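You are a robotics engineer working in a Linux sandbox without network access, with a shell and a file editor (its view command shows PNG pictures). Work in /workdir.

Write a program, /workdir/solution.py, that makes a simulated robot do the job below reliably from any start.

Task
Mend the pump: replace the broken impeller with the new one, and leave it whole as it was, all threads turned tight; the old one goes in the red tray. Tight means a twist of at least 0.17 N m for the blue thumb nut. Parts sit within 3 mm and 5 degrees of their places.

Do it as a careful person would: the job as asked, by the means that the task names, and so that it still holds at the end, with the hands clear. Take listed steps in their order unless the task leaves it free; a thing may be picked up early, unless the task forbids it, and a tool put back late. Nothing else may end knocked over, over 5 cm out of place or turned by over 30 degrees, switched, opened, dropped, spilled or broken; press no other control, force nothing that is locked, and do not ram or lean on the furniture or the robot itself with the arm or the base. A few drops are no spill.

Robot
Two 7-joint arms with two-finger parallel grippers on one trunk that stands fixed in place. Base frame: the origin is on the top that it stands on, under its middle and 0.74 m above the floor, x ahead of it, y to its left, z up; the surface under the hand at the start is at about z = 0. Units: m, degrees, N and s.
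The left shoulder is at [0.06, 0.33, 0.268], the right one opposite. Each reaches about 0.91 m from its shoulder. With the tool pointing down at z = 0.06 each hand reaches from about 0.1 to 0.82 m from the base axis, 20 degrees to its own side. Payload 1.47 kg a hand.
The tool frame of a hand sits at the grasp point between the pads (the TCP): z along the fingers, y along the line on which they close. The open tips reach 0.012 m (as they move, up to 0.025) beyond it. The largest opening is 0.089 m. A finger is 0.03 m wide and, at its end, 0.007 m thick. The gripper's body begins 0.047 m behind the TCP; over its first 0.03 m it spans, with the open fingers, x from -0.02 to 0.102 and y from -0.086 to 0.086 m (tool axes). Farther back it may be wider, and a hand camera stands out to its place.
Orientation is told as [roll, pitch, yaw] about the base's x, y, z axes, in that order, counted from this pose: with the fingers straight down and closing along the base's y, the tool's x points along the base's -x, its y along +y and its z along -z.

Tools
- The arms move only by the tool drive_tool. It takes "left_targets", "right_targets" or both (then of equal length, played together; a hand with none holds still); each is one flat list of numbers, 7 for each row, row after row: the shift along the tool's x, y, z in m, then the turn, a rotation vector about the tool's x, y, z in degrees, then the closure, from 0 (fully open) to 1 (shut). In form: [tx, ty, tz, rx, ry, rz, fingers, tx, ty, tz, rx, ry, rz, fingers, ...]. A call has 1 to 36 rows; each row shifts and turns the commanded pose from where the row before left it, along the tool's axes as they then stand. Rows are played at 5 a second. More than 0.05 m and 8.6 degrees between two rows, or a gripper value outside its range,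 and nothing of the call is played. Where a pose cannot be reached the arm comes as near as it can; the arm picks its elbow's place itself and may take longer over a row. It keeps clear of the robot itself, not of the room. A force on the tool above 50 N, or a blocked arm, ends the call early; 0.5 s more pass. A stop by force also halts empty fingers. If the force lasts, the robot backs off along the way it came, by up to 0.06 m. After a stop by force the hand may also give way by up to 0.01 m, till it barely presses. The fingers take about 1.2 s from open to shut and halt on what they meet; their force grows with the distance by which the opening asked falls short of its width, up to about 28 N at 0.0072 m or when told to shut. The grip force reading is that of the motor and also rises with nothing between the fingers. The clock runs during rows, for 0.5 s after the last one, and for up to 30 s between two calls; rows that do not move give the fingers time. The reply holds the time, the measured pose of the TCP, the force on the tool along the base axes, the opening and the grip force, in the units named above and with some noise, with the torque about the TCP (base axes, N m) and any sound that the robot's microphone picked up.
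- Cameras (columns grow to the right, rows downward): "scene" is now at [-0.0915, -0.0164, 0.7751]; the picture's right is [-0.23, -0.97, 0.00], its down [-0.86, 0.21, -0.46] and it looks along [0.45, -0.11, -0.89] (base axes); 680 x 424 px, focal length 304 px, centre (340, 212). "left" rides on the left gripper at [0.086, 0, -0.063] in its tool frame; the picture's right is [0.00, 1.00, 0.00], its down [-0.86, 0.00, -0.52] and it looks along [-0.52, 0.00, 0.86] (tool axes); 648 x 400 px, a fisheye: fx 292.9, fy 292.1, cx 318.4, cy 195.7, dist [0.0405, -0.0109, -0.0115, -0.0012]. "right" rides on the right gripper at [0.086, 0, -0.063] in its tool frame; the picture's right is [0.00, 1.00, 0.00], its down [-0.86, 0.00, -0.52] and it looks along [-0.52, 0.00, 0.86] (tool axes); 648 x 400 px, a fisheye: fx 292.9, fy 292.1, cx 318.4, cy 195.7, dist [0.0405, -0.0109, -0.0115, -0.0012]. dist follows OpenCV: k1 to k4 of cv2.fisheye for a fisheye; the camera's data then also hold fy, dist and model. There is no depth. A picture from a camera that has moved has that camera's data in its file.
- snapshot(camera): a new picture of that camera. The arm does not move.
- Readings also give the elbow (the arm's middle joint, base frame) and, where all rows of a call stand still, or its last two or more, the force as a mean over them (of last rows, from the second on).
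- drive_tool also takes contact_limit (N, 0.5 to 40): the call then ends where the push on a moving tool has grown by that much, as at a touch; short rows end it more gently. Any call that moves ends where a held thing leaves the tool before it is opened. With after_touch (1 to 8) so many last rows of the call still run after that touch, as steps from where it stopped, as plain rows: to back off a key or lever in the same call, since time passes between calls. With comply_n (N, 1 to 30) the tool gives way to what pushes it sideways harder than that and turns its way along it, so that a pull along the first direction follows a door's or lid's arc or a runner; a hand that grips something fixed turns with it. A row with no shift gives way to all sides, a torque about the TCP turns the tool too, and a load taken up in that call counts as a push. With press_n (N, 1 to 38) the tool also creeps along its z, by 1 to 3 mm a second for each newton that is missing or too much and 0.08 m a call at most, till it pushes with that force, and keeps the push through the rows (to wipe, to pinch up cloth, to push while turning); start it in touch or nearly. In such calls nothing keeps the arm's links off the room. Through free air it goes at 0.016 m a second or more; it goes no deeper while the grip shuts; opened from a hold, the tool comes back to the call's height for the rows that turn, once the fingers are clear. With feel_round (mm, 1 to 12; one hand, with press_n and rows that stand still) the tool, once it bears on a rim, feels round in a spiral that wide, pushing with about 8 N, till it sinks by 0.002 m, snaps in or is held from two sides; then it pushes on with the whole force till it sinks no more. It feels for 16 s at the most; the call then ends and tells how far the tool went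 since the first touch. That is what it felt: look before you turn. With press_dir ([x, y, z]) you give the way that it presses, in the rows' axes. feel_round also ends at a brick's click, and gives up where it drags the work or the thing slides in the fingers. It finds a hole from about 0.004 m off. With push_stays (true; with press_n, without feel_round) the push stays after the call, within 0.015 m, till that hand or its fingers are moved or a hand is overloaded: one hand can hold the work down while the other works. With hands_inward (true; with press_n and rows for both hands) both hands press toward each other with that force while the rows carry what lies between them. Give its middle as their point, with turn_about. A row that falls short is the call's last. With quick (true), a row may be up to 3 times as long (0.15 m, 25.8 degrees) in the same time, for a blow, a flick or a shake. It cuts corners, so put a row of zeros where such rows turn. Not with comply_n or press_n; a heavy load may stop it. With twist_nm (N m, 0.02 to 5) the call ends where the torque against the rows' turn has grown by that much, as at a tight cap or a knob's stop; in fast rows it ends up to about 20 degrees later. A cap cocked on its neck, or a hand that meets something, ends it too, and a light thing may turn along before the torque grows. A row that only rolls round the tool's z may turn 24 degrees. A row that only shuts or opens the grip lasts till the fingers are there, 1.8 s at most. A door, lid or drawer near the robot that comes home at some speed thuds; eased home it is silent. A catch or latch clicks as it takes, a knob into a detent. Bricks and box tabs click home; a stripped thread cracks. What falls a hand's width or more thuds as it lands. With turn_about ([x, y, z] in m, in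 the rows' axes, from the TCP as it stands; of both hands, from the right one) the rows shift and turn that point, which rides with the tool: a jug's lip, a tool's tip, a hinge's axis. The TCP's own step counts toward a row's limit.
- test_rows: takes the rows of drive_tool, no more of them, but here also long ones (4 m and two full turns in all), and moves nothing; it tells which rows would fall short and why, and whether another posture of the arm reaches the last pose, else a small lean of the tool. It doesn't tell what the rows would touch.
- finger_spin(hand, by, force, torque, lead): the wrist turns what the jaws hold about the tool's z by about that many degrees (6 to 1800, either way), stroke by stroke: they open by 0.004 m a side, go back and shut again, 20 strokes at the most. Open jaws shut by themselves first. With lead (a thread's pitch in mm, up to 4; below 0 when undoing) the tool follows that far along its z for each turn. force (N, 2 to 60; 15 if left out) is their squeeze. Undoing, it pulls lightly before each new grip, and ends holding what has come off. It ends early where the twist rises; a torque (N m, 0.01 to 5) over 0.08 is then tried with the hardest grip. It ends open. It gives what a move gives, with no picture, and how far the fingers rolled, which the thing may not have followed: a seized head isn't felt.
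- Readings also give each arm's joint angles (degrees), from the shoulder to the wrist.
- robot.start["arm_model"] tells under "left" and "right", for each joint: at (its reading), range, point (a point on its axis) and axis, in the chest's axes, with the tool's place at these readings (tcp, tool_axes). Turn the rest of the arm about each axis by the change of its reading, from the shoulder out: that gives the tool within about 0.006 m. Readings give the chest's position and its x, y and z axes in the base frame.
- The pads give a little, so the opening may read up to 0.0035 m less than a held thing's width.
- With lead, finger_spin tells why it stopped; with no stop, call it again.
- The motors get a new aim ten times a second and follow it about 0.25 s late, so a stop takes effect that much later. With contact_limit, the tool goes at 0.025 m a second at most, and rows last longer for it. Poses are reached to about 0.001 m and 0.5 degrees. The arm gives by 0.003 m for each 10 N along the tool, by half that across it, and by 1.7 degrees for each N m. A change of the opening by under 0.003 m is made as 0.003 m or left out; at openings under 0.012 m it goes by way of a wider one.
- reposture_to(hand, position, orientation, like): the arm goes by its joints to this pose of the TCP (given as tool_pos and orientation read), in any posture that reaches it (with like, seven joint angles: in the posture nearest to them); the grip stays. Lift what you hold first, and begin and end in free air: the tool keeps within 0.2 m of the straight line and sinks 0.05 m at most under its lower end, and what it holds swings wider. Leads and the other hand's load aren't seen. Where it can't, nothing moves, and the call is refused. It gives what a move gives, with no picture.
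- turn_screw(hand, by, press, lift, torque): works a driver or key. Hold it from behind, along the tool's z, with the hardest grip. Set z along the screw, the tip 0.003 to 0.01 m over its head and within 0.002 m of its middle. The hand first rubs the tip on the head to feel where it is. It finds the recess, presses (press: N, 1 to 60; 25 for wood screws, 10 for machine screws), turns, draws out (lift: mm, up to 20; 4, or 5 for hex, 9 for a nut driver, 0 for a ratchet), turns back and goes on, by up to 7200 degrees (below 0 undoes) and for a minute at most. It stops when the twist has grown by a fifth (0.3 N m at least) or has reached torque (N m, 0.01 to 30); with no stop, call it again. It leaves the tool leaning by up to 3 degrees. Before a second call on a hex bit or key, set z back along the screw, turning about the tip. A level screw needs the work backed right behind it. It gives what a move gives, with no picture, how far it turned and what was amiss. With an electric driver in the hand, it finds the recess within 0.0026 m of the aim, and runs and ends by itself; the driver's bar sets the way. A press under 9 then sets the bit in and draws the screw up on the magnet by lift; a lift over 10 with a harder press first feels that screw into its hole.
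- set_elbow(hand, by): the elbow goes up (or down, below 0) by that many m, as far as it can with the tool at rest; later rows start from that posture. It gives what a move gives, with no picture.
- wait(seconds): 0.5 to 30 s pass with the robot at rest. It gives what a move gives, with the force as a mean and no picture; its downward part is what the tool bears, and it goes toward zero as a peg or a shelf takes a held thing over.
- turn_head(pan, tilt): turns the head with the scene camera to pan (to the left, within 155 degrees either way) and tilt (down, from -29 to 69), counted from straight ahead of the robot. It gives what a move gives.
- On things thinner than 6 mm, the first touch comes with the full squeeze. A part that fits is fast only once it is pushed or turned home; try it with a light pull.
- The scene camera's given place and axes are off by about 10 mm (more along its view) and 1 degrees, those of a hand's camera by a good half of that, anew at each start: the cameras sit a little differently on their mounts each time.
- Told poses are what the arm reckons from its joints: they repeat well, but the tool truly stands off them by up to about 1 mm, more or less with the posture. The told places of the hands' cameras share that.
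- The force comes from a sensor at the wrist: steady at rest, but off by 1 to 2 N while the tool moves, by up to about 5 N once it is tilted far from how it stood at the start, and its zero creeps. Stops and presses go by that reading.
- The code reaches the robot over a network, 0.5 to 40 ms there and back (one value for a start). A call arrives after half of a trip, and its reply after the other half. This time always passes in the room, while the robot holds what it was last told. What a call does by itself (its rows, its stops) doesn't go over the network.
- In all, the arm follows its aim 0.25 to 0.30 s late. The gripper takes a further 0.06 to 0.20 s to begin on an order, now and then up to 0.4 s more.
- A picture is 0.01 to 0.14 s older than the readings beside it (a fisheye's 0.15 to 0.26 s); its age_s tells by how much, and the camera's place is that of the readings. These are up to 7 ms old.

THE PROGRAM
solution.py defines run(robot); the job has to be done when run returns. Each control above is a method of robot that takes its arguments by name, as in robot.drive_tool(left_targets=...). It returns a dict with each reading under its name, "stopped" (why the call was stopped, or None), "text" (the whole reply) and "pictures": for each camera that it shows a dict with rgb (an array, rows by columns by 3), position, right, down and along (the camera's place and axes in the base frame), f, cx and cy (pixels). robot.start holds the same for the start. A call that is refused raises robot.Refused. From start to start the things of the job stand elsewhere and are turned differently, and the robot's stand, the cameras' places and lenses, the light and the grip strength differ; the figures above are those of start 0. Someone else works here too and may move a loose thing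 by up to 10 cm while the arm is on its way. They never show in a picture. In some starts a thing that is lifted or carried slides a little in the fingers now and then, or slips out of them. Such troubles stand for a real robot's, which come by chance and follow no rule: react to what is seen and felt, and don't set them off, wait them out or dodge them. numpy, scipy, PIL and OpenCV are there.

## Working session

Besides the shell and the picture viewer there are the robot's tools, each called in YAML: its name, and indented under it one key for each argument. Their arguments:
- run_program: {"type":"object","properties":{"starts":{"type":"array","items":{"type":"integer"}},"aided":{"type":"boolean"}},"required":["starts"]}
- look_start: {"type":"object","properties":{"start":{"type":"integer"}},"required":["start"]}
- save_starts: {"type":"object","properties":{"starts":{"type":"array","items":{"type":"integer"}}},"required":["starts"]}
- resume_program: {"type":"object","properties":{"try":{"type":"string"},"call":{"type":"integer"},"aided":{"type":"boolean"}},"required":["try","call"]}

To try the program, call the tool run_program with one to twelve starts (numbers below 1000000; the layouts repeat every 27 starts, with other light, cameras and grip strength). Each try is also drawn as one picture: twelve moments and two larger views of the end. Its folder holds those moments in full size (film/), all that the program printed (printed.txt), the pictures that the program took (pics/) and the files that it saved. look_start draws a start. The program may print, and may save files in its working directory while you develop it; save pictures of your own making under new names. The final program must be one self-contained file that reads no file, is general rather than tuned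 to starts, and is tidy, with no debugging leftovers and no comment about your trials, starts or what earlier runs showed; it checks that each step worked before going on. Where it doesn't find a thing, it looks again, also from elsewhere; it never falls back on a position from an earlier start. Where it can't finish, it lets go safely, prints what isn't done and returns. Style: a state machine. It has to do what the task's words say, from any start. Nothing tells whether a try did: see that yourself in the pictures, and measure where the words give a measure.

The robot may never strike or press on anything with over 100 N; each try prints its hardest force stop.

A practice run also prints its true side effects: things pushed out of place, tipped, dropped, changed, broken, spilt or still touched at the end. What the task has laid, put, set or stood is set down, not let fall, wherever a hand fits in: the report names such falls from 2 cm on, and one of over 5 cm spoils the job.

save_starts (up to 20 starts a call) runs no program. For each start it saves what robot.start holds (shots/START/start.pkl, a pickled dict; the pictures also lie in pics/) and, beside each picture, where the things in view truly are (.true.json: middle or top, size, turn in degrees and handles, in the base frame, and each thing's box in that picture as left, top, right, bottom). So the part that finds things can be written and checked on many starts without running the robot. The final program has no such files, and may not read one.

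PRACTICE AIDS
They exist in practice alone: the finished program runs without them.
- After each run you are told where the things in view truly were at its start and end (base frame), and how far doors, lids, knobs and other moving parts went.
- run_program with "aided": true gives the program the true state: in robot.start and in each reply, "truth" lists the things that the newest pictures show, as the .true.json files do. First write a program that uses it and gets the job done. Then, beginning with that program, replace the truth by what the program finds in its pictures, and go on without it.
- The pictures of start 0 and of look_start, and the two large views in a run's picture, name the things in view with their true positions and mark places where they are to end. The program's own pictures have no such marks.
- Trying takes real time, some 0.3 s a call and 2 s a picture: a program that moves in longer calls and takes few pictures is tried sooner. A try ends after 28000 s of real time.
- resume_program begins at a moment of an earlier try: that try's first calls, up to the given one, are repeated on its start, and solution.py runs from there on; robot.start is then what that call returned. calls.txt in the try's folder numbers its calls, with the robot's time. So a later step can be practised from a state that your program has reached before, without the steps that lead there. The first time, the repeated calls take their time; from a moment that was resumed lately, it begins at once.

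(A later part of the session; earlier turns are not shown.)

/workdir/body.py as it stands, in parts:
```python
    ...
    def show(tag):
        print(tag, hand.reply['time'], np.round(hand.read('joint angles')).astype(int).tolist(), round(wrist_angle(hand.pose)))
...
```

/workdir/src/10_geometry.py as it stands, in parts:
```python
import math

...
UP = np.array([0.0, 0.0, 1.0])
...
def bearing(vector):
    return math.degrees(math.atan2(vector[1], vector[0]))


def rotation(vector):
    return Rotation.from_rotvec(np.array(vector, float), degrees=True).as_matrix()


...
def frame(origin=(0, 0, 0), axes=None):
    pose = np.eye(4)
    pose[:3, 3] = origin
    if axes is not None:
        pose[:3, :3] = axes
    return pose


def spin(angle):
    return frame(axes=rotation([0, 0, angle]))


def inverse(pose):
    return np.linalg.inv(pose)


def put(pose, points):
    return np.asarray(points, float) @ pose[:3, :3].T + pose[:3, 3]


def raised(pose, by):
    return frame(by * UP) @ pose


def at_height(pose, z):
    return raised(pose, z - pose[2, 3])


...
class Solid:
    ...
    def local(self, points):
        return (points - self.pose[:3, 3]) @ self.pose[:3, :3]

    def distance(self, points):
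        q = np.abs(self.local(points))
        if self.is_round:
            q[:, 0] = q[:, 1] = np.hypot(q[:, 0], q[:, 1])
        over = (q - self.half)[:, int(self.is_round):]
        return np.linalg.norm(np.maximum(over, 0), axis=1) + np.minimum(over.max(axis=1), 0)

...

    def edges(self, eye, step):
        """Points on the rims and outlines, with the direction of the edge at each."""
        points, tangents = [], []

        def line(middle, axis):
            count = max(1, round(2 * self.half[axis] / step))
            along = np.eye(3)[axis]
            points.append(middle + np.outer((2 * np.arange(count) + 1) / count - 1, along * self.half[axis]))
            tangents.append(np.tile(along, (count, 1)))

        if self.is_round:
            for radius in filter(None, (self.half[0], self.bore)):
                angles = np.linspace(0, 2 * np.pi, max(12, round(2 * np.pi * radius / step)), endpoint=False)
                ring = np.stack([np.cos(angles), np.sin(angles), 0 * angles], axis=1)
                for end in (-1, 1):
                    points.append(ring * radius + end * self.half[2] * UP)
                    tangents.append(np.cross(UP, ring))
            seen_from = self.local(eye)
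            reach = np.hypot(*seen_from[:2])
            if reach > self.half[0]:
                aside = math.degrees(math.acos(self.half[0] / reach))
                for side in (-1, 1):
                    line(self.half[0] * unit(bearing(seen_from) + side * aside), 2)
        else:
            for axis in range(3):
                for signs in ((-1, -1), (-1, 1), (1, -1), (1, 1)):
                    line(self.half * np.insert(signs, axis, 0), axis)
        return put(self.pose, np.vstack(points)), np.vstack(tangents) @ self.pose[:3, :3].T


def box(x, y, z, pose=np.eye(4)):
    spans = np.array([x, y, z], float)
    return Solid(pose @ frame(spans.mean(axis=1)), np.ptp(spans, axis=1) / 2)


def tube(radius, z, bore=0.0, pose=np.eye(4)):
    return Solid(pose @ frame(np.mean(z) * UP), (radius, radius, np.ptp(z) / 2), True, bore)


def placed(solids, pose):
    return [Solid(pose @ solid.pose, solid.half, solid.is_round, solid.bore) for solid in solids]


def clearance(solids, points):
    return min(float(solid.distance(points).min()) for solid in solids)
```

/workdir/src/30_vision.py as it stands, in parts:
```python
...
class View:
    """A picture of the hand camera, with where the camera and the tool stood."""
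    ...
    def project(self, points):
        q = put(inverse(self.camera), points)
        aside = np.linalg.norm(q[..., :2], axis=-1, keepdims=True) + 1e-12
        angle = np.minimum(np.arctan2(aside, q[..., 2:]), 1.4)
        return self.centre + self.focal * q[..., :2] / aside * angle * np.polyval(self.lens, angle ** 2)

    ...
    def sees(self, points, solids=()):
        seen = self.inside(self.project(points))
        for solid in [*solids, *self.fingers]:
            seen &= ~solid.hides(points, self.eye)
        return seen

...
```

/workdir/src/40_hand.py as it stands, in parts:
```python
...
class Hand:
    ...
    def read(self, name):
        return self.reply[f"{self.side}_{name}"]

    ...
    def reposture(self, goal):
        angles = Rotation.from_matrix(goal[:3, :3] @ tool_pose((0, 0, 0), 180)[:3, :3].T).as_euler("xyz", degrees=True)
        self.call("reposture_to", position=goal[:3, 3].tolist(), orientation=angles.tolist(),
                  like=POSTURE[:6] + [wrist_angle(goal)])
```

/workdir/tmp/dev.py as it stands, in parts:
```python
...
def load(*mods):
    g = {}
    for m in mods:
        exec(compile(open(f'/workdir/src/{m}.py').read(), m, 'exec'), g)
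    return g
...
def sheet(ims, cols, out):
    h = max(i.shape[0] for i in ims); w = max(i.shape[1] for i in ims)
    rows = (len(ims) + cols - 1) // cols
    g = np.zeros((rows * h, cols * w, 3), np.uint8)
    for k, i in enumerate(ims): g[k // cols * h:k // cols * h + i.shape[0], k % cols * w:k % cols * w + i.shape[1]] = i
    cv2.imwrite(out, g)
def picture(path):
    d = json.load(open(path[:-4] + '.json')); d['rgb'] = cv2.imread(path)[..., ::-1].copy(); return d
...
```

```bash
cd /workdir
cd tmp && cat > t3.py <<'EOF'
from dims import *
ims = []
for st, k in [(0, 1), (4, 1), (7, 1), (15, 1), (16, 2), (29, 1)]:
    log = pickle.load(open(f'/workdir/runs/015_start{st}/log.pkl', 'rb'))
    e = log[k]; v = View(e['pic'], e['tool'], e['gap'], np.eye(4))
    L = np.log(v.rgb + 6)
    g = L[..., 1] - (L[..., 0] + L[..., 2]) / 2; w = (L[..., 0] - L[..., 2]) / 2
    G = np.stack(np.meshgrid(np.arange(0.1, 0.35, 0.01), np.arange(-0.45, 0.2, 0.01), [0.0]), -1).reshape(-1, 3)
    uv = v.project(G[v.sees(G)]).astype(int)
    g0, w0 = np.median(g[uv[:, 1], uv[:, 0]]), np.median(w[uv[:, 1], uv[:, 0]])
    print(st, g0, w0, np.percentile(g[uv[:, 1], uv[:, 0]], [20, 30, 70, 90]), np.median(v.rgb[uv[:, 1], uv[:, 0]], axis=0))
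    cm = lambda a: cv2.applyColorMap(np.clip(a * 255, 0, 255).astype(np.uint8), cv2.COLORMAP_TURBO)
    ims += [cv2.resize(i, None, fx=0.8, fy=0.8) for i in (v.rgb[..., ::-1].astype(np.uint8), cm((g / g0 + 0.5) / 2), cm((w - w0) / 1.2 + 0.5))]
sheet(ims, 3, 'a.png')
EOF
python3 t3.py
```

```text
0 0.1305418 0.054917336 [0.04 0.1  0.14 0.16] [131.51 139.43 113.45]
4 0.10440445 -0.027567387 [0.02 0.04 0.12 0.14] [136.95 152.52 139.47]
7 0.12048721 -0.022704363 [0.04 0.1  0.13 0.13] [110.58 125.56 113.3 ]
15 0.10765076 -0.015693426 [0.04 0.09 0.12 0.14] [128.82 146.28 132.73]
16 0.1568737 -0.028114557 [0.04 0.1  0.17 0.18] [111.41 129.48 112.41]
29 0.13028336 0.10019159 [0.07 0.12 0.14 0.16] [142.86 146.05 113.67]
```

View /workdir/tmp/a.png

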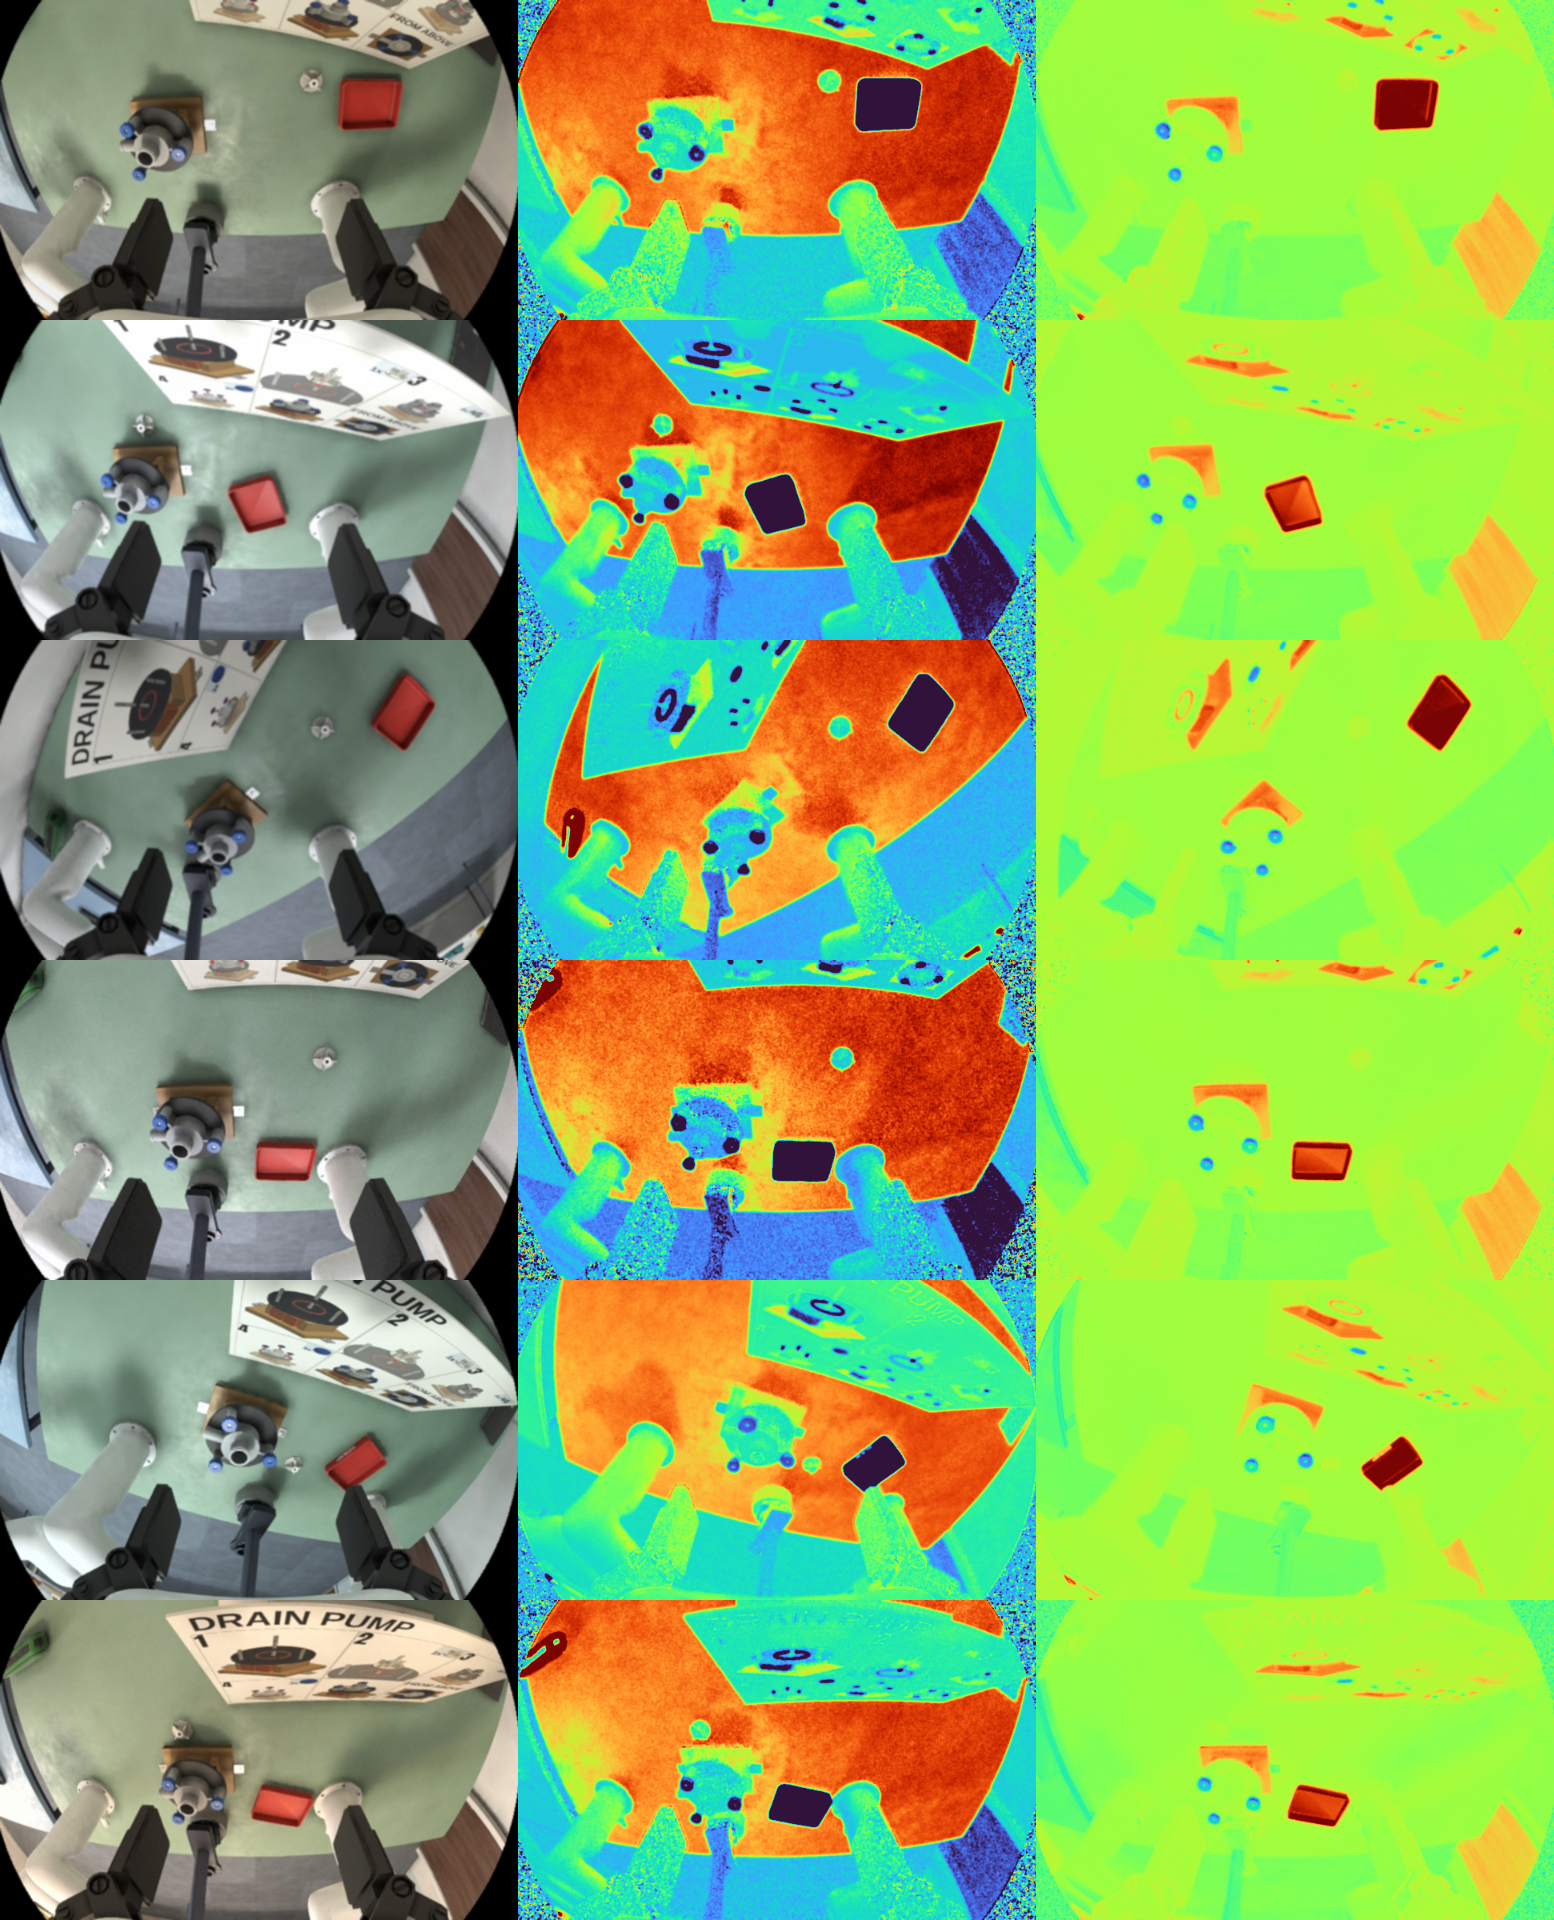

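```bash
cd /workdir && cp src/20_shapes.py tmp/20_shapes_dims.py && python3 - <<'EOF'
s = open('src/10_geometry.py').read()
a = s.index('    def distance(self, points):'); b = s.index('    def edges(self, eye, step):')
s = s[:a] + '''    def depth(self, eye, rays):
        """How far along each ray from the eye the solid is met; infinite where it is missed."""
        start, rays = self.local(eye), rays @ self.pose[:3, :3] + 1e-12
        half = np.maximum(self.half - 0.0003, 1e-5)
        ends = np.stack([(-half - start) / rays, (half - start) / rays])
        enter, leave = ends.min(axis=0).max(axis=1), ends.max(axis=0).min(axis=1)
        if self.is_round:
            a, b = np.sum(rays[:, :2] ** 2, axis=1), rays[:, :2] @ start[:2]
            root = np.sqrt(np.maximum(b * b - a * (start[:2] @ start[:2] - half[0] ** 2), 0))
            enter, leave = np.maximum(enter, (-b - root) / a), np.minimum(leave, (-b + root) / a)
        return np.where(np.maximum(enter, 0) < leave, enter, np.inf)

    def surface(self, step):
        """Points all over the outside."""
        spans = [np.linspace(-1, 1, math.ceil(2 * half / step) + 1) for half in self.half]
        points = np.stack(np.meshgrid(*spans), axis=-1).reshape(-1, 3)
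        points = points[np.abs(points).max(axis=1) == 1]
        if self.is_round:
            points[:, :2] /= np.maximum(np.linalg.norm(points[:, :2], axis=1, keepdims=True), 1)
        return put(self.pose, points * self.half)

''' + s[b:]
a = s.index('def clearance(solids, points):')
s = s[:a] + '''def nearest(solids, eye, rays):
    return np.min([np.full(len(rays), np.inf)] + [solid.depth(eye, rays) for solid in solids], axis=0)


def surface(solids, step=0.005):
    return np.vstack([solid.surface(step) for solid in solids])

'''
open('src/10_geometry.py', 'w').write(s)
EOF
cat > src/20_shapes.py <<'EOF'

# ---------------------------------------------------------------- the shapes of things
# Every part has its origin in the middle of its underside. The pump's is on its axis, in
# the top of the plate, with x toward the stud that lies opposite the outlet.

PLATE_HEIGHT = 0.074
BOSS_TOP, STUD_TOP, SHAFT_TOP = 0.0314, 0.0436, 0.020
PITCH = 0.001
TRAY_FLOOR = 0.004

STUDS = [spin(angle) @ frame((0.053, 0, 0)) for angle in (0, 125, -125)]
PLATE = [tube(0.0658, (-0.003, 0))]
SEAL = [tube(0.0272, (0, 0.0035), bore=0.0241)]
PINS = [tube(0.003, (0, STUD_TOP), pose=stud) for stud in STUDS] + [tube(0.003, (0, SHAFT_TOP))]
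STAND = [box((-0.075, 0.075), (-0.06, 0.06), (-0.074, -0.062)), box((-0.1, 0.1), (-0.012, 0.012), (-0.074, -0.068)),
         box((-0.04, 0.04), (-0.04, 0.04), (-0.062, -0.003))]

OUTLET = frame((0, 0, 0.0151), rotation([0, -90, 0]))
HOUSING = [tube(0.0325, (0, 0.0315)), tube(0.0168, (0.0315, 0.0584), bore=0.0132),
           tube(0.0106, (0.026, 0.066), 0.0078, OUTLET), tube(0.0118, (0.06, 0.063), pose=OUTLET),
           *(tube(0.008, (0, BOSS_TOP), 0.00345, stud) for stud in STUDS),
           *(box((-0.024, -0.006), (-0.0023, 0.0023), (0, 0.0291), stud) for stud in STUDS)]
KNOB = [tube(0.01215, (0.0053, 0.0142)), tube(0.0032, (0.0149, 0.015))]
COLLAR = [tube(0.007, (0, 0.0045), bore=0.003)]
ROTOR = [tube(0.0211, (0.001, 0.003)), tube(0.0081, (0.003, 0.023), bore=0.0032)]
VANES = [box((0.007, 0.0211), (-0.0012, 0.0012), (0.003, 0.0148), spin(angle)) for angle in (0, 90, 180, 270)]
TRAY = [box((-0.063, 0.063), (-0.048, 0.048), (0, TRAY_FLOOR)),
        *(box((-0.06, 0.06), (side * 0.046, side * 0.05), (0, 0.025)) for side in (-1, 1)),
        *(box((side * 0.061, side * 0.065), (-0.045, 0.045), (0, 0.025)) for side in (-1, 1))]


def finger_reach(gap):
    """How far the finger tips stand out beyond the TCP."""
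    return float(np.interp(gap, (0, 0.018, 0.036, 0.053, 0.071, 0.089),
                           (0.0248, 0.0259, 0.0254, 0.0229, 0.0192, 0.0128)))


def fingers(gap):
    """The fingers and their links, in the tool's frame."""
    tip, solids = finger_reach(gap), [box((-0.025, 0.025), (-0.06, 0.06), (-0.08, -0.045))]
    for side in (-1, 1):
        pad = side * gap / 2
        solids += [box((-0.015, 0.015), (pad, pad + side * 0.008), (tip - 0.045, tip)),
                   box((-0.015, 0.015), (pad + side * 0.004, pad + side * 0.014), (tip - 0.06, tip - 0.02)),
                   box((-0.018, 0.018), (pad + side * 0.005, pad + side * 0.045), (-0.06, tip - 0.042))]
    return solids


WRIST = [box((0.02, 0.105), (-0.022, 0.022), (-0.10, -0.052)), tube(0.047, (-0.17, -0.08)), tube(0.075, (-0.28, -0.17))]

EOF
cat > src/30_vision.py <<'EOF'

# ---------------------------------------------------------------- pictures

def chroma(rgb):
    """Greenness and warmth, which hardly change with the brightness."""
    red, green, blue = np.moveaxis(np.log(rgb + 6), -1, 0)
    return np.stack([green - (red + blue) / 2, (red - blue) / 2], axis=-1)


class Camera:
    """What all pictures of the hand camera share: its lens, its mounting and the table's colour."""

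    def __init__(self, picture, tool):
        axes = np.array([picture[key] for key in ("right", "down", "along")]).T
        self.mount = inverse(tool) @ frame(picture["position"], Rotation.from_matrix(axes).as_matrix())
        self.focal = np.array([picture["f"], picture["fy"]])
        self.centre = np.array([picture["cx"], picture["cy"]])
        self.lens = [*picture["dist"][::-1], 1.0]
        self.table = np.zeros(2)

    def learn_table(self, views):
        """Colours are told apart by how they differ from the table's, which cancels the light's cast."""
        points = np.mgrid[0.05:0.4:0.01, -0.45:0.2:0.01, 0:1].reshape(3, -1).T
        tones = np.vstack([view.sample(view.chroma, points[view.sees(points)]) for view in views])
        self.table = np.median(tones[tones[:, 0] > np.percentile(tones[:, 0], 30)], axis=0)


class View:
    """A picture of the hand camera and the pose of the tool that it was taken from."""

    def __init__(self, camera, picture, tool, gap):
        self.camera, self.tool, self.fingers = camera, tool, placed(fingers(gap), tool)
        self.rgb = cv2.GaussianBlur(np.asarray(picture["rgb"], np.float32), (0, 0), 0.7)
        self.chroma = chroma(cv2.GaussianBlur(self.rgb, (0, 0), 0.9))
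        self.masks = {}

    @property
    def pose(self):
        return self.tool @ self.camera.mount

    @property
    def eye(self):
        return self.pose[:3, 3]

    def project(self, points):
        q = put(inverse(self.pose), points)
        aside = np.linalg.norm(q[..., :2], axis=-1, keepdims=True) + 1e-12
        angle = np.minimum(np.arctan2(aside, q[..., 2:]), 1.4)
        bent = angle * np.polyval(self.camera.lens, angle ** 2)
        return self.camera.centre + self.camera.focal * q[..., :2] / aside * bent

    def rays(self, pixels):
        flat = (np.asarray(pixels, float) - self.camera.centre) / self.camera.focal
        angle = bent = np.linalg.norm(flat, axis=-1, keepdims=True) + 1e-12
        for _ in range(5):
            angle = bent / np.polyval(self.camera.lens, angle ** 2)
        return np.concatenate([flat / bent * np.sin(angle), np.cos(angle)], axis=-1) @ self.pose[:3, :3].T

    def on_level(self, pixels, z):
        rays = self.rays(pixels)
        return self.eye + rays * (z - self.eye[2]) / np.minimum(rays[..., 2:], -0.05)

    def pixel_size(self, point):
        return float(np.linalg.norm(point - self.eye) / self.camera.focal[0])

    def inside(self, pixels):
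        in_frame = np.all((pixels > 3) & (pixels < np.array(self.rgb.shape[1::-1]) - 4), axis=-1)
        return in_frame & (np.linalg.norm((pixels - self.camera.centre) / self.camera.focal, axis=-1) < 1.06)

    def sees(self, points, screens=()):
        hidden = nearest([*screens, *self.fingers], self.eye, points - self.eye) < 1
        return self.inside(self.project(points)) & ~hidden

    def sample(self, image, points):
        pixels = self.project(points)
        columns, rows = (np.round(pixels) * self.inside(pixels)[..., None]).astype(int).T
        return image[rows, columns]

    def mask(self, colour):
        if not self.masks:
            green, warm = np.moveaxis(self.chroma - self.camera.table, -1, 0)
            light = self.rgb.mean(axis=2)
            table = (green > -0.045) & (green < 0.07) & (np.abs(warm) < 0.07) & (light > 45)
            usual = np.median(light[table]) if table.any() else 120
            tests = {"table": table, "blue": (warm < -0.12) & (green < -0.05), "red": (green < -0.27) & (warm > 0.12),
                     "brown": (green > -0.22) & (warm > 0.15),
                     "pale": (green < -0.055) & (green > -0.2) & (np.abs(warm) < 0.11) & (light > 0.4 * usual)}
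            lit = self.inside(np.indices(light.shape[::-1]).T)
            for name, test in tests.items():
                self.masks[name] = cv2.morphologyEx((test & lit).astype(np.uint8), cv2.MORPH_OPEN, np.ones((3, 3))) > 0
        return self.masks[colour]

    def blobs(self, colour, screens=()):
        """The patches of a colour, as arrays of pixels; what lies on the screens is left out."""
        mask = self.mask(colour).copy()
        rows, columns = np.nonzero(mask)
        if screens and len(rows):
            known = np.isfinite(nearest(screens, self.eye, self.rays(np.stack([columns, rows], axis=1))))
            mask[rows[known], columns[known]] = False
            mask = ndimage.binary_opening(mask, np.ones((4, 4)))
        labels, _ = ndimage.label(mask)
        patches = [np.argwhere(labels[window] == label)[:, ::-1] + (window[1].start, window[0].start)
                   for label, window in enumerate(ndimage.find_objects(labels), 1)]
        return [patch for patch in patches if len(patch) >= 20]

    def overlap(self, solids, colour, trim=(), screens=()):
        """How well the solids' outline and the patch of their colour cover each other (0 to 1)."""
        outline = self.project(surface(solids, 0.02))
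        low, high = outline.min(axis=0), outline.max(axis=0)
        spans = np.linspace(low - 0.2 * (high - low), high + 0.2 * (high - low), 32).T
        pixels = np.stack(np.meshgrid(*spans), axis=-1).reshape(-1, 2)
        pixels = pixels[self.inside(pixels)]
        own, trimmed, other = (nearest(group, self.eye, self.rays(pixels))
                               for group in (solids, trim, [*screens, *self.fingers]))
        open_to_view = np.isinf(other) | (own < other)
        expected = (own < trimmed) & open_to_view
        coloured = self.mask(colour)[tuple(np.round(pixels).astype(int).T[::-1])] & open_to_view
        return np.sum(expected & coloured) / max(np.sum(expected | coloured), 120)

    def slopes(self, points):
        """Pixels moved per metre along each axis."""
        return (self.project(points[:, None] + 1e-5 * np.eye(3)) - self.project(points)[:, None]) / 1e-5

    def match_edges(self, solids, screens, span):
        """Looks across each visible edge of the solids for one in the picture, up to `span` pixels away.

        Gives the points on the edges, how a move of each shows across its edge, the offsets
        found in pixels, and how clear each edge is (0 to 1).
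        """
        step = 3 * self.pixel_size(solids[0].pose[:3, 3])
        points, tangents = map(np.vstack, zip(*(solid.edges(self.eye, step) for solid in solids)))
        seen = self.sees(points, [*solids, *screens])
        points, tangents = points[seen], tangents[seen]
        if len(points) == 0:
            return points, points, np.zeros(0), np.zeros(0)
        slopes = self.slopes(points)
        along = np.einsum("nk,nki->ni", tangents, slopes)
        along /= np.linalg.norm(along, axis=1, keepdims=True) + 1e-9
        across = along[:, ::-1] * (1, -1)
        offsets = np.arange(-span - 1, span + 1.1, 0.5)
        grid = self.project(points)[:, None] + offsets[:, None] * across[:, None]
        profile = sum(cv2.remap(self.rgb, (grid + side * along[:, None]).astype(np.float32), None, cv2.INTER_CUBIC)
                      for side in (-1.2, 0, 1.2)) / 3
        rise = np.linalg.norm(profile[:, 2:] - profile[:, :-2], axis=2)
        before, middle, after, offsets = rise[:, :-2], rise[:, 1:-1], rise[:, 2:], offsets[2:-2]
        merit = np.sqrt(middle) * (middle >= before) * (middle > after) * np.exp(-(offsets / span) ** 2)
        best = np.arange(len(points)), merit.argmax(axis=1)
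        bend = np.minimum(before[best] - 2 * middle[best] + after[best], -1e-6)
        found = offsets[best[1]] + 0.25 * np.clip((before[best] - after[best]) / bend, -1, 1)
        clear = (merit[best] > 0) * np.clip((middle[best] - 2) / 6, 0, 1)
        return points, np.einsum("nki,ni->nk", slopes, across), found, clear

    def match_knobs(self, solids, screens, span):
        """The same for the middles of knobs and of the blue patches nearest to them."""
        points = np.array([solid.pose[:3, 3] for solid in solids])
        middles = np.array([patch.mean(axis=0) for patch in self.blobs("blue")] + [(-999, -999)])
        offsets = middles - self.project(points)[:, None]
        offsets = offsets[np.arange(len(points)), np.linalg.norm(offsets, axis=2).argmin(axis=1)]
        clear = self.sees(points, screens) * (np.linalg.norm(offsets, axis=1) < span) * span ** 2 / 8
        return points.repeat(2, 0), self.slopes(points).swapaxes(1, 2).reshape(-1, 3), offsets.ravel(), clear.repeat(2)


def twist(values):
    return frame(values[:3], rotation(values[3:]))


def twist_slopes(about, points, slopes):
    """Pixels per metre of shift and per degree of turn in the frame `about`."""
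    slopes = slopes @ about[:3, :3]
    return np.hstack([slopes, np.radians(np.cross(put(inverse(about), points), slopes))])


def fit(shape, pose, views, leeway, about=None, screens=(), spans=(6, 4, 3, 2, 2),
        mount_leeway=(0,) * 6, match=View.match_edges):
    """Moves a shape until it lies on what the pictures show.

    `leeway` is how far it may be expected to shift and turn in the frame `about` (its own by
    default); with `mount_leeway` the camera's mounting is corrected along with it.
    Gives the pose and the share of the shape's edges that were found.
    """
    about = pose if about is None else about
    scale, camera = np.array([*leeway, *mount_leeway], float), views[0].camera
    moved, hits = np.zeros(12), []
    for span in spans:
        normal, pull, hits = np.eye(12), -moved, []
        for view in views:
            points, slopes, offsets, clear = match(view, placed(shape, pose), screens, span)
            rows = np.hstack([twist_slopes(about, points, slopes), -twist_slopes(view.pose, points, slopes)]) * scale
            weights = clear / (1 + (offsets / (0.3 * span)) ** 2) / (0.5 * span) ** 2
            normal, pull = normal + rows.T @ (rows * weights[:, None]), pull + rows.T @ (weights * offsets)
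            hits.extend(clear * (np.abs(offsets) < 1))
        step = np.linalg.solve(normal, pull)
        moved += step
        pose = about @ twist((step * scale)[:6]) @ inverse(about) @ pose
        camera.mount = camera.mount @ twist((step * scale)[6:])
    return pose, sum(hits) / max(len(hits), 20)

EOF
cat > src/35_scene.py <<'EOF'

# ---------------------------------------------------------------- the things on the table

CELL, CORNER, CELLS = 0.005, np.array([-0.15, -0.7]), (160, 230)
GRID = CORNER + CELL * (np.moveaxis(np.indices(CELLS), 0, -1) + 0.5)
TALLEST = 0.29


def cells(points):
    return tuple(np.clip((np.asarray(points)[..., :2] - CORNER) // CELL, 0, np.array(CELLS) - 1).astype(int).T)


def widened(heights, margin):
    size = 2 * round(margin / CELL) + 1
    return cv2.dilate(heights, cv2.getStructuringElement(cv2.MORPH_ELLIPSE, (size, size)))


def tops(solids):
    """A map of how high the solids stand."""
    heights, points = np.zeros(CELLS), surface(solids, 0.004)
    np.maximum.at(heights, cells(points), points[:, 2])
    return heights


def carve(views):
    """A map of how high anything can stand: wherever the table was seen, nothing is in the line of sight."""
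    heights = np.full(CELLS, TALLEST)
    for view in views:
        bare = ndimage.binary_erosion(view.mask("table"))
        for z in (0, 0.015, 0.03, 0.05, 0.08, 0.11, 0.14, 0.17, 0.2, 0.23, 0.26):
            doubtful = heights > z
            points = np.insert(GRID[doubtful], 2, z, axis=1)
            if z < view.eye[2] - 0.05:
                heights[doubtful] = np.where(view.sample(bare, points), z, heights[doubtful])
    return np.minimum(heights, ndimage.median_filter(heights, 3))


class Relief:
    """A height map that tells what room the hand has."""

    MARGINS = (0, 0.005, 0.01, 0.015, 0.02, 0.03)

    def __init__(self, heights):
        self.layers = {margin: widened(heights, margin) for margin in self.MARGINS}

    def rise_needed(self, points, margin):
        return float(np.max(self.layers[margin][cells(points)] - points[:, 2]))

    def room(self, points):
        """The widest sideways margin that the points keep; below zero where they touch."""
        return max([margin for margin in self.MARGINS if self.rise_needed(points, margin) < 0], default=-1)


class Part:
    """A loose thing: what it looks like, how it is held, and where it was last seen."""

    def __init__(self, name, shape, colour, width, tips, *, trim=(), period=0, tumbles=()):
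        self.name, self.shape, self.trim, self.colour = name, shape, list(trim), colour
        self.width, self.tips = width, tips  # across the grip; height of the finger tips above its underside
        self.period = period  # degrees after which it looks the same again; 0 for a round part
        self.tumbles = tumbles  # tilts other than upright at which it can come to rest
        self.points = surface(shape + self.trim)
        self.height, self.radius = self.points[:, 2].max(), np.linalg.norm(self.points[:, :2], axis=1).max()
        self.middle = frame(self.height / 2 * UP)
        self.pose, self.place = None, "astray"

    @property
    def solids(self):
        return [] if self.pose is None else placed(self.shape + self.trim, self.pose)

    def resting(self, point, yaw, tipped, level):
        """Its pose where it lies on a level surface, with its middle over the point."""
        pose = frame(point) @ spin(yaw) @ frame(axes=rotation([0, tipped, 0])) @ inverse(self.middle)
        return raised(pose, level - put(pose, self.points)[:, 2].min()) if tipped else at_height(pose, level)

    def likeness(self, pose, view, screens):
        return view.overlap(placed(self.shape, pose), self.colour, placed(self.trim, pose), screens)

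    def refine(self, pose, views, leeway, screens, about=None, spans=(6, 4, 3, 2, 2)):
        """Fits it to the pictures; gives the pose and how well edges and colour bear that out."""
        about = frame((pose @ self.middle)[:3, 3]) if about is None else about
        pose, support = fit(self.shape + self.trim, pose, views, leeway, about, screens, spans)
        return pose, math.sqrt(support * self.likeness(pose, views[-1], screens))


def find_pump(views):
    """Three blue knobs, at the height of the nuts and as far apart as the studs."""
    studs = np.array([stud[:3, 3] for stud in STUDS])
    best, best_score = None, 0.5
    for view in views:
        knobs = [view.on_level(patch.mean(axis=0), PLATE_HEIGHT + BOSS_TOP + 0.01) for patch in view.blobs("blue")]
        for first, second in itertools.permutations(knobs, 2):
            for stud in studs[1:]:
                if abs(np.linalg.norm(second - first) - np.linalg.norm(stud - studs[0])) < 0.012:
                    turn = spin(bearing(second - first) - bearing(stud - studs[0]))
                    pose = at_height(frame(first - put(turn, studs[0])) @ turn, PLATE_HEIGHT)
                    misses = [min(np.linalg.norm((knob - point)[:2]) for knob in knobs) for point in put(pose, studs)]
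                    points = put(pose, studs + (BOSS_TOP + 0.01) * UP)
                    echoes = [other.sample(ndimage.binary_dilation(other.mask("blue"), iterations=8), points).mean()
                              for other in views if other is not view] if sum(misses) < 0.015 else [-9]
                    score = sum(echoes) - sum(misses) * 20
                    if score > best_score:
                        best, best_score = pose, score
    return best

EOF
sed -i 's/^import math$/import itertools\nimport math/' src/10_geometry.py
cd tmp && cat > t4.py <<'EOF'
from dev import *
import time
globals().update(load('10_geometry', '20_shapes', '30_vision', '35_scene'))
np.set_printoptions(precision=2, suppress=True, linewidth=200)
KN = [s for st in STUDS for s in placed(KNOB, raised(st, BOSS_TOP))]
ims = []
for f in ['016_start%d' % s for s in (0, 4, 7, 21, 17)] + ['015_start%d' % s for s in (2, 3, 6, 10, 15, 16, 19, 29)]:
    log = pickle.load(open(f'/workdir/runs/{f}/log.pkl', 'rb'))
    if f < '016': log = log[:3] + log[6:]
    cam = Camera(log[0]['pic'], log[0]['tool'])
    views = [View(cam, e['pic'], e['tool'], e['gap']) for e in log]
    t0 = time.time(); cam.learn_table(views[:3]); T0 = find_pump(views[:3]); t1 = time.time()
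    lee = (0.02, 0.02, 0, 0, 0, 8); ml = (0.006,) * 3 + (0.8,) * 3
    T1, _ = fit(KN[::2], T0, views, lee, screens=(), spans=(45, 30, 15, 8), mount_leeway=ml, match=View.match_knobs)
    T, sup = fit(PLATE + HOUSING + KN, T1, views, lee, spans=(6, 4, 3, 2, 2), mount_leeway=ml); t2 = time.time()
    H = carve(views); t3 = time.time()
    print(f, cam.table.round(3), T0[:2, 3] * 1000, round(bearing(T0[:, 0]), 1), T1[:2, 3] * 1000, round(bearing(T1[:, 0]), 1), T[:2, 3] * 1000, round(bearing(T[:, 0]), 2), 'sup %.2f' % sup, '%.1f %.1f %.1f' % (t1 - t0, t2 - t1, t3 - t2))
    ims.append(cv2.resize(cv2.applyColorMap((H[::-1, ::-1] / 0.3 * 255).astype(np.uint8), cv2.COLORMAP_TURBO), None, fx=1.7, fy=1.7, interpolation=cv2.INTER_NEAREST))
sheet(ims[:12], 4, 'a.png')
EOF
python3 t4.py
```

```text
016_start0 [0.14 0.05] [269.57  45.12] -90.4 [260.12  50.32] -90.1 [260.13  50.29] -90.0 sup 0.86 0.1 0.9 0.2
016_start4 [ 0.12 -0.03] [213.46 105.06] -89.9 [209.95  99.73] -90.1 [210.02  99.72] -90.09 sup 0.86 0.1 0.8 0.2
016_start7 [ 0.13 -0.03] [146.15 -57.02] -46.1 [148.38 -63.57] -45.0 [148.48 -63.63] -45.04 sup 0.82 0.1 0.8 0.2
016_start21 [0.12 0.01] [215.31 -54.25] -90.1 [209.98 -49.72] -90.1 [210.02 -49.77] -90.06 sup 0.88 0.1 0.8 0.2
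016_start17 [0.14 0.08] [268.6   84.47] -89.8 [259.94 100.1 ] -90.0 [260.02 100.  ] -89.99 sup 0.90 0.1 0.8 0.2
015_start2 [ 0.12 -0.  ] [156.35   3.52] -89.7 [159.5   -0.04] -89.7 [159.63  -0.11] -89.69 sup 0.75 0.1 0.7 0.2
015_start3 [0.14 0.03] [148.15 -58.16] -45.7 [148.49 -63.61] -45.1 [148.55 -63.63] -45.07 sup 0.85 0.1 0.7 0.2
015_start6 [0.12 0.07] [218.13 103.62] -90.3 [210.05 100.02] -90.1 [210.18  99.99] -90.07 sup 0.83 0.1 0.7 0.2
015_start10 [0.16 0.05] [204.73 -47.78] -91.1 [209.66 -50.28] -90.0 [209.71 -50.2 ] -89.91 sup 0.71 0.1 0.8 0.2
015_start15 [ 0.12 -0.02] [204.37   3.57] -89.2 [209.82   0.43] -89.5 [209.97   0.4 ] -89.56 sup 0.75 0.1 0.7 0.2
015_start16 [ 0.15 -0.03] [214.38 101.75] -90.6 [210.49 100.04] -89.2 [210.51 100.02] -89.06 sup 0.70 0.1 0.7 0.2
015_start19 [0.14 0.08] [145.12 -59.  ] -44.7 [147.52 -63.62] -45.0 [147.68 -63.65] -45.01 sup 0.82 0.1 0.8 0.2
015_start29 [0.13 0.1 ] [161.64   0.44] -89.9 [160.12  -0.26] -89.7 [160.22  -0.32] -89.73 sup 0.75 0.1 0.8 0.2
```

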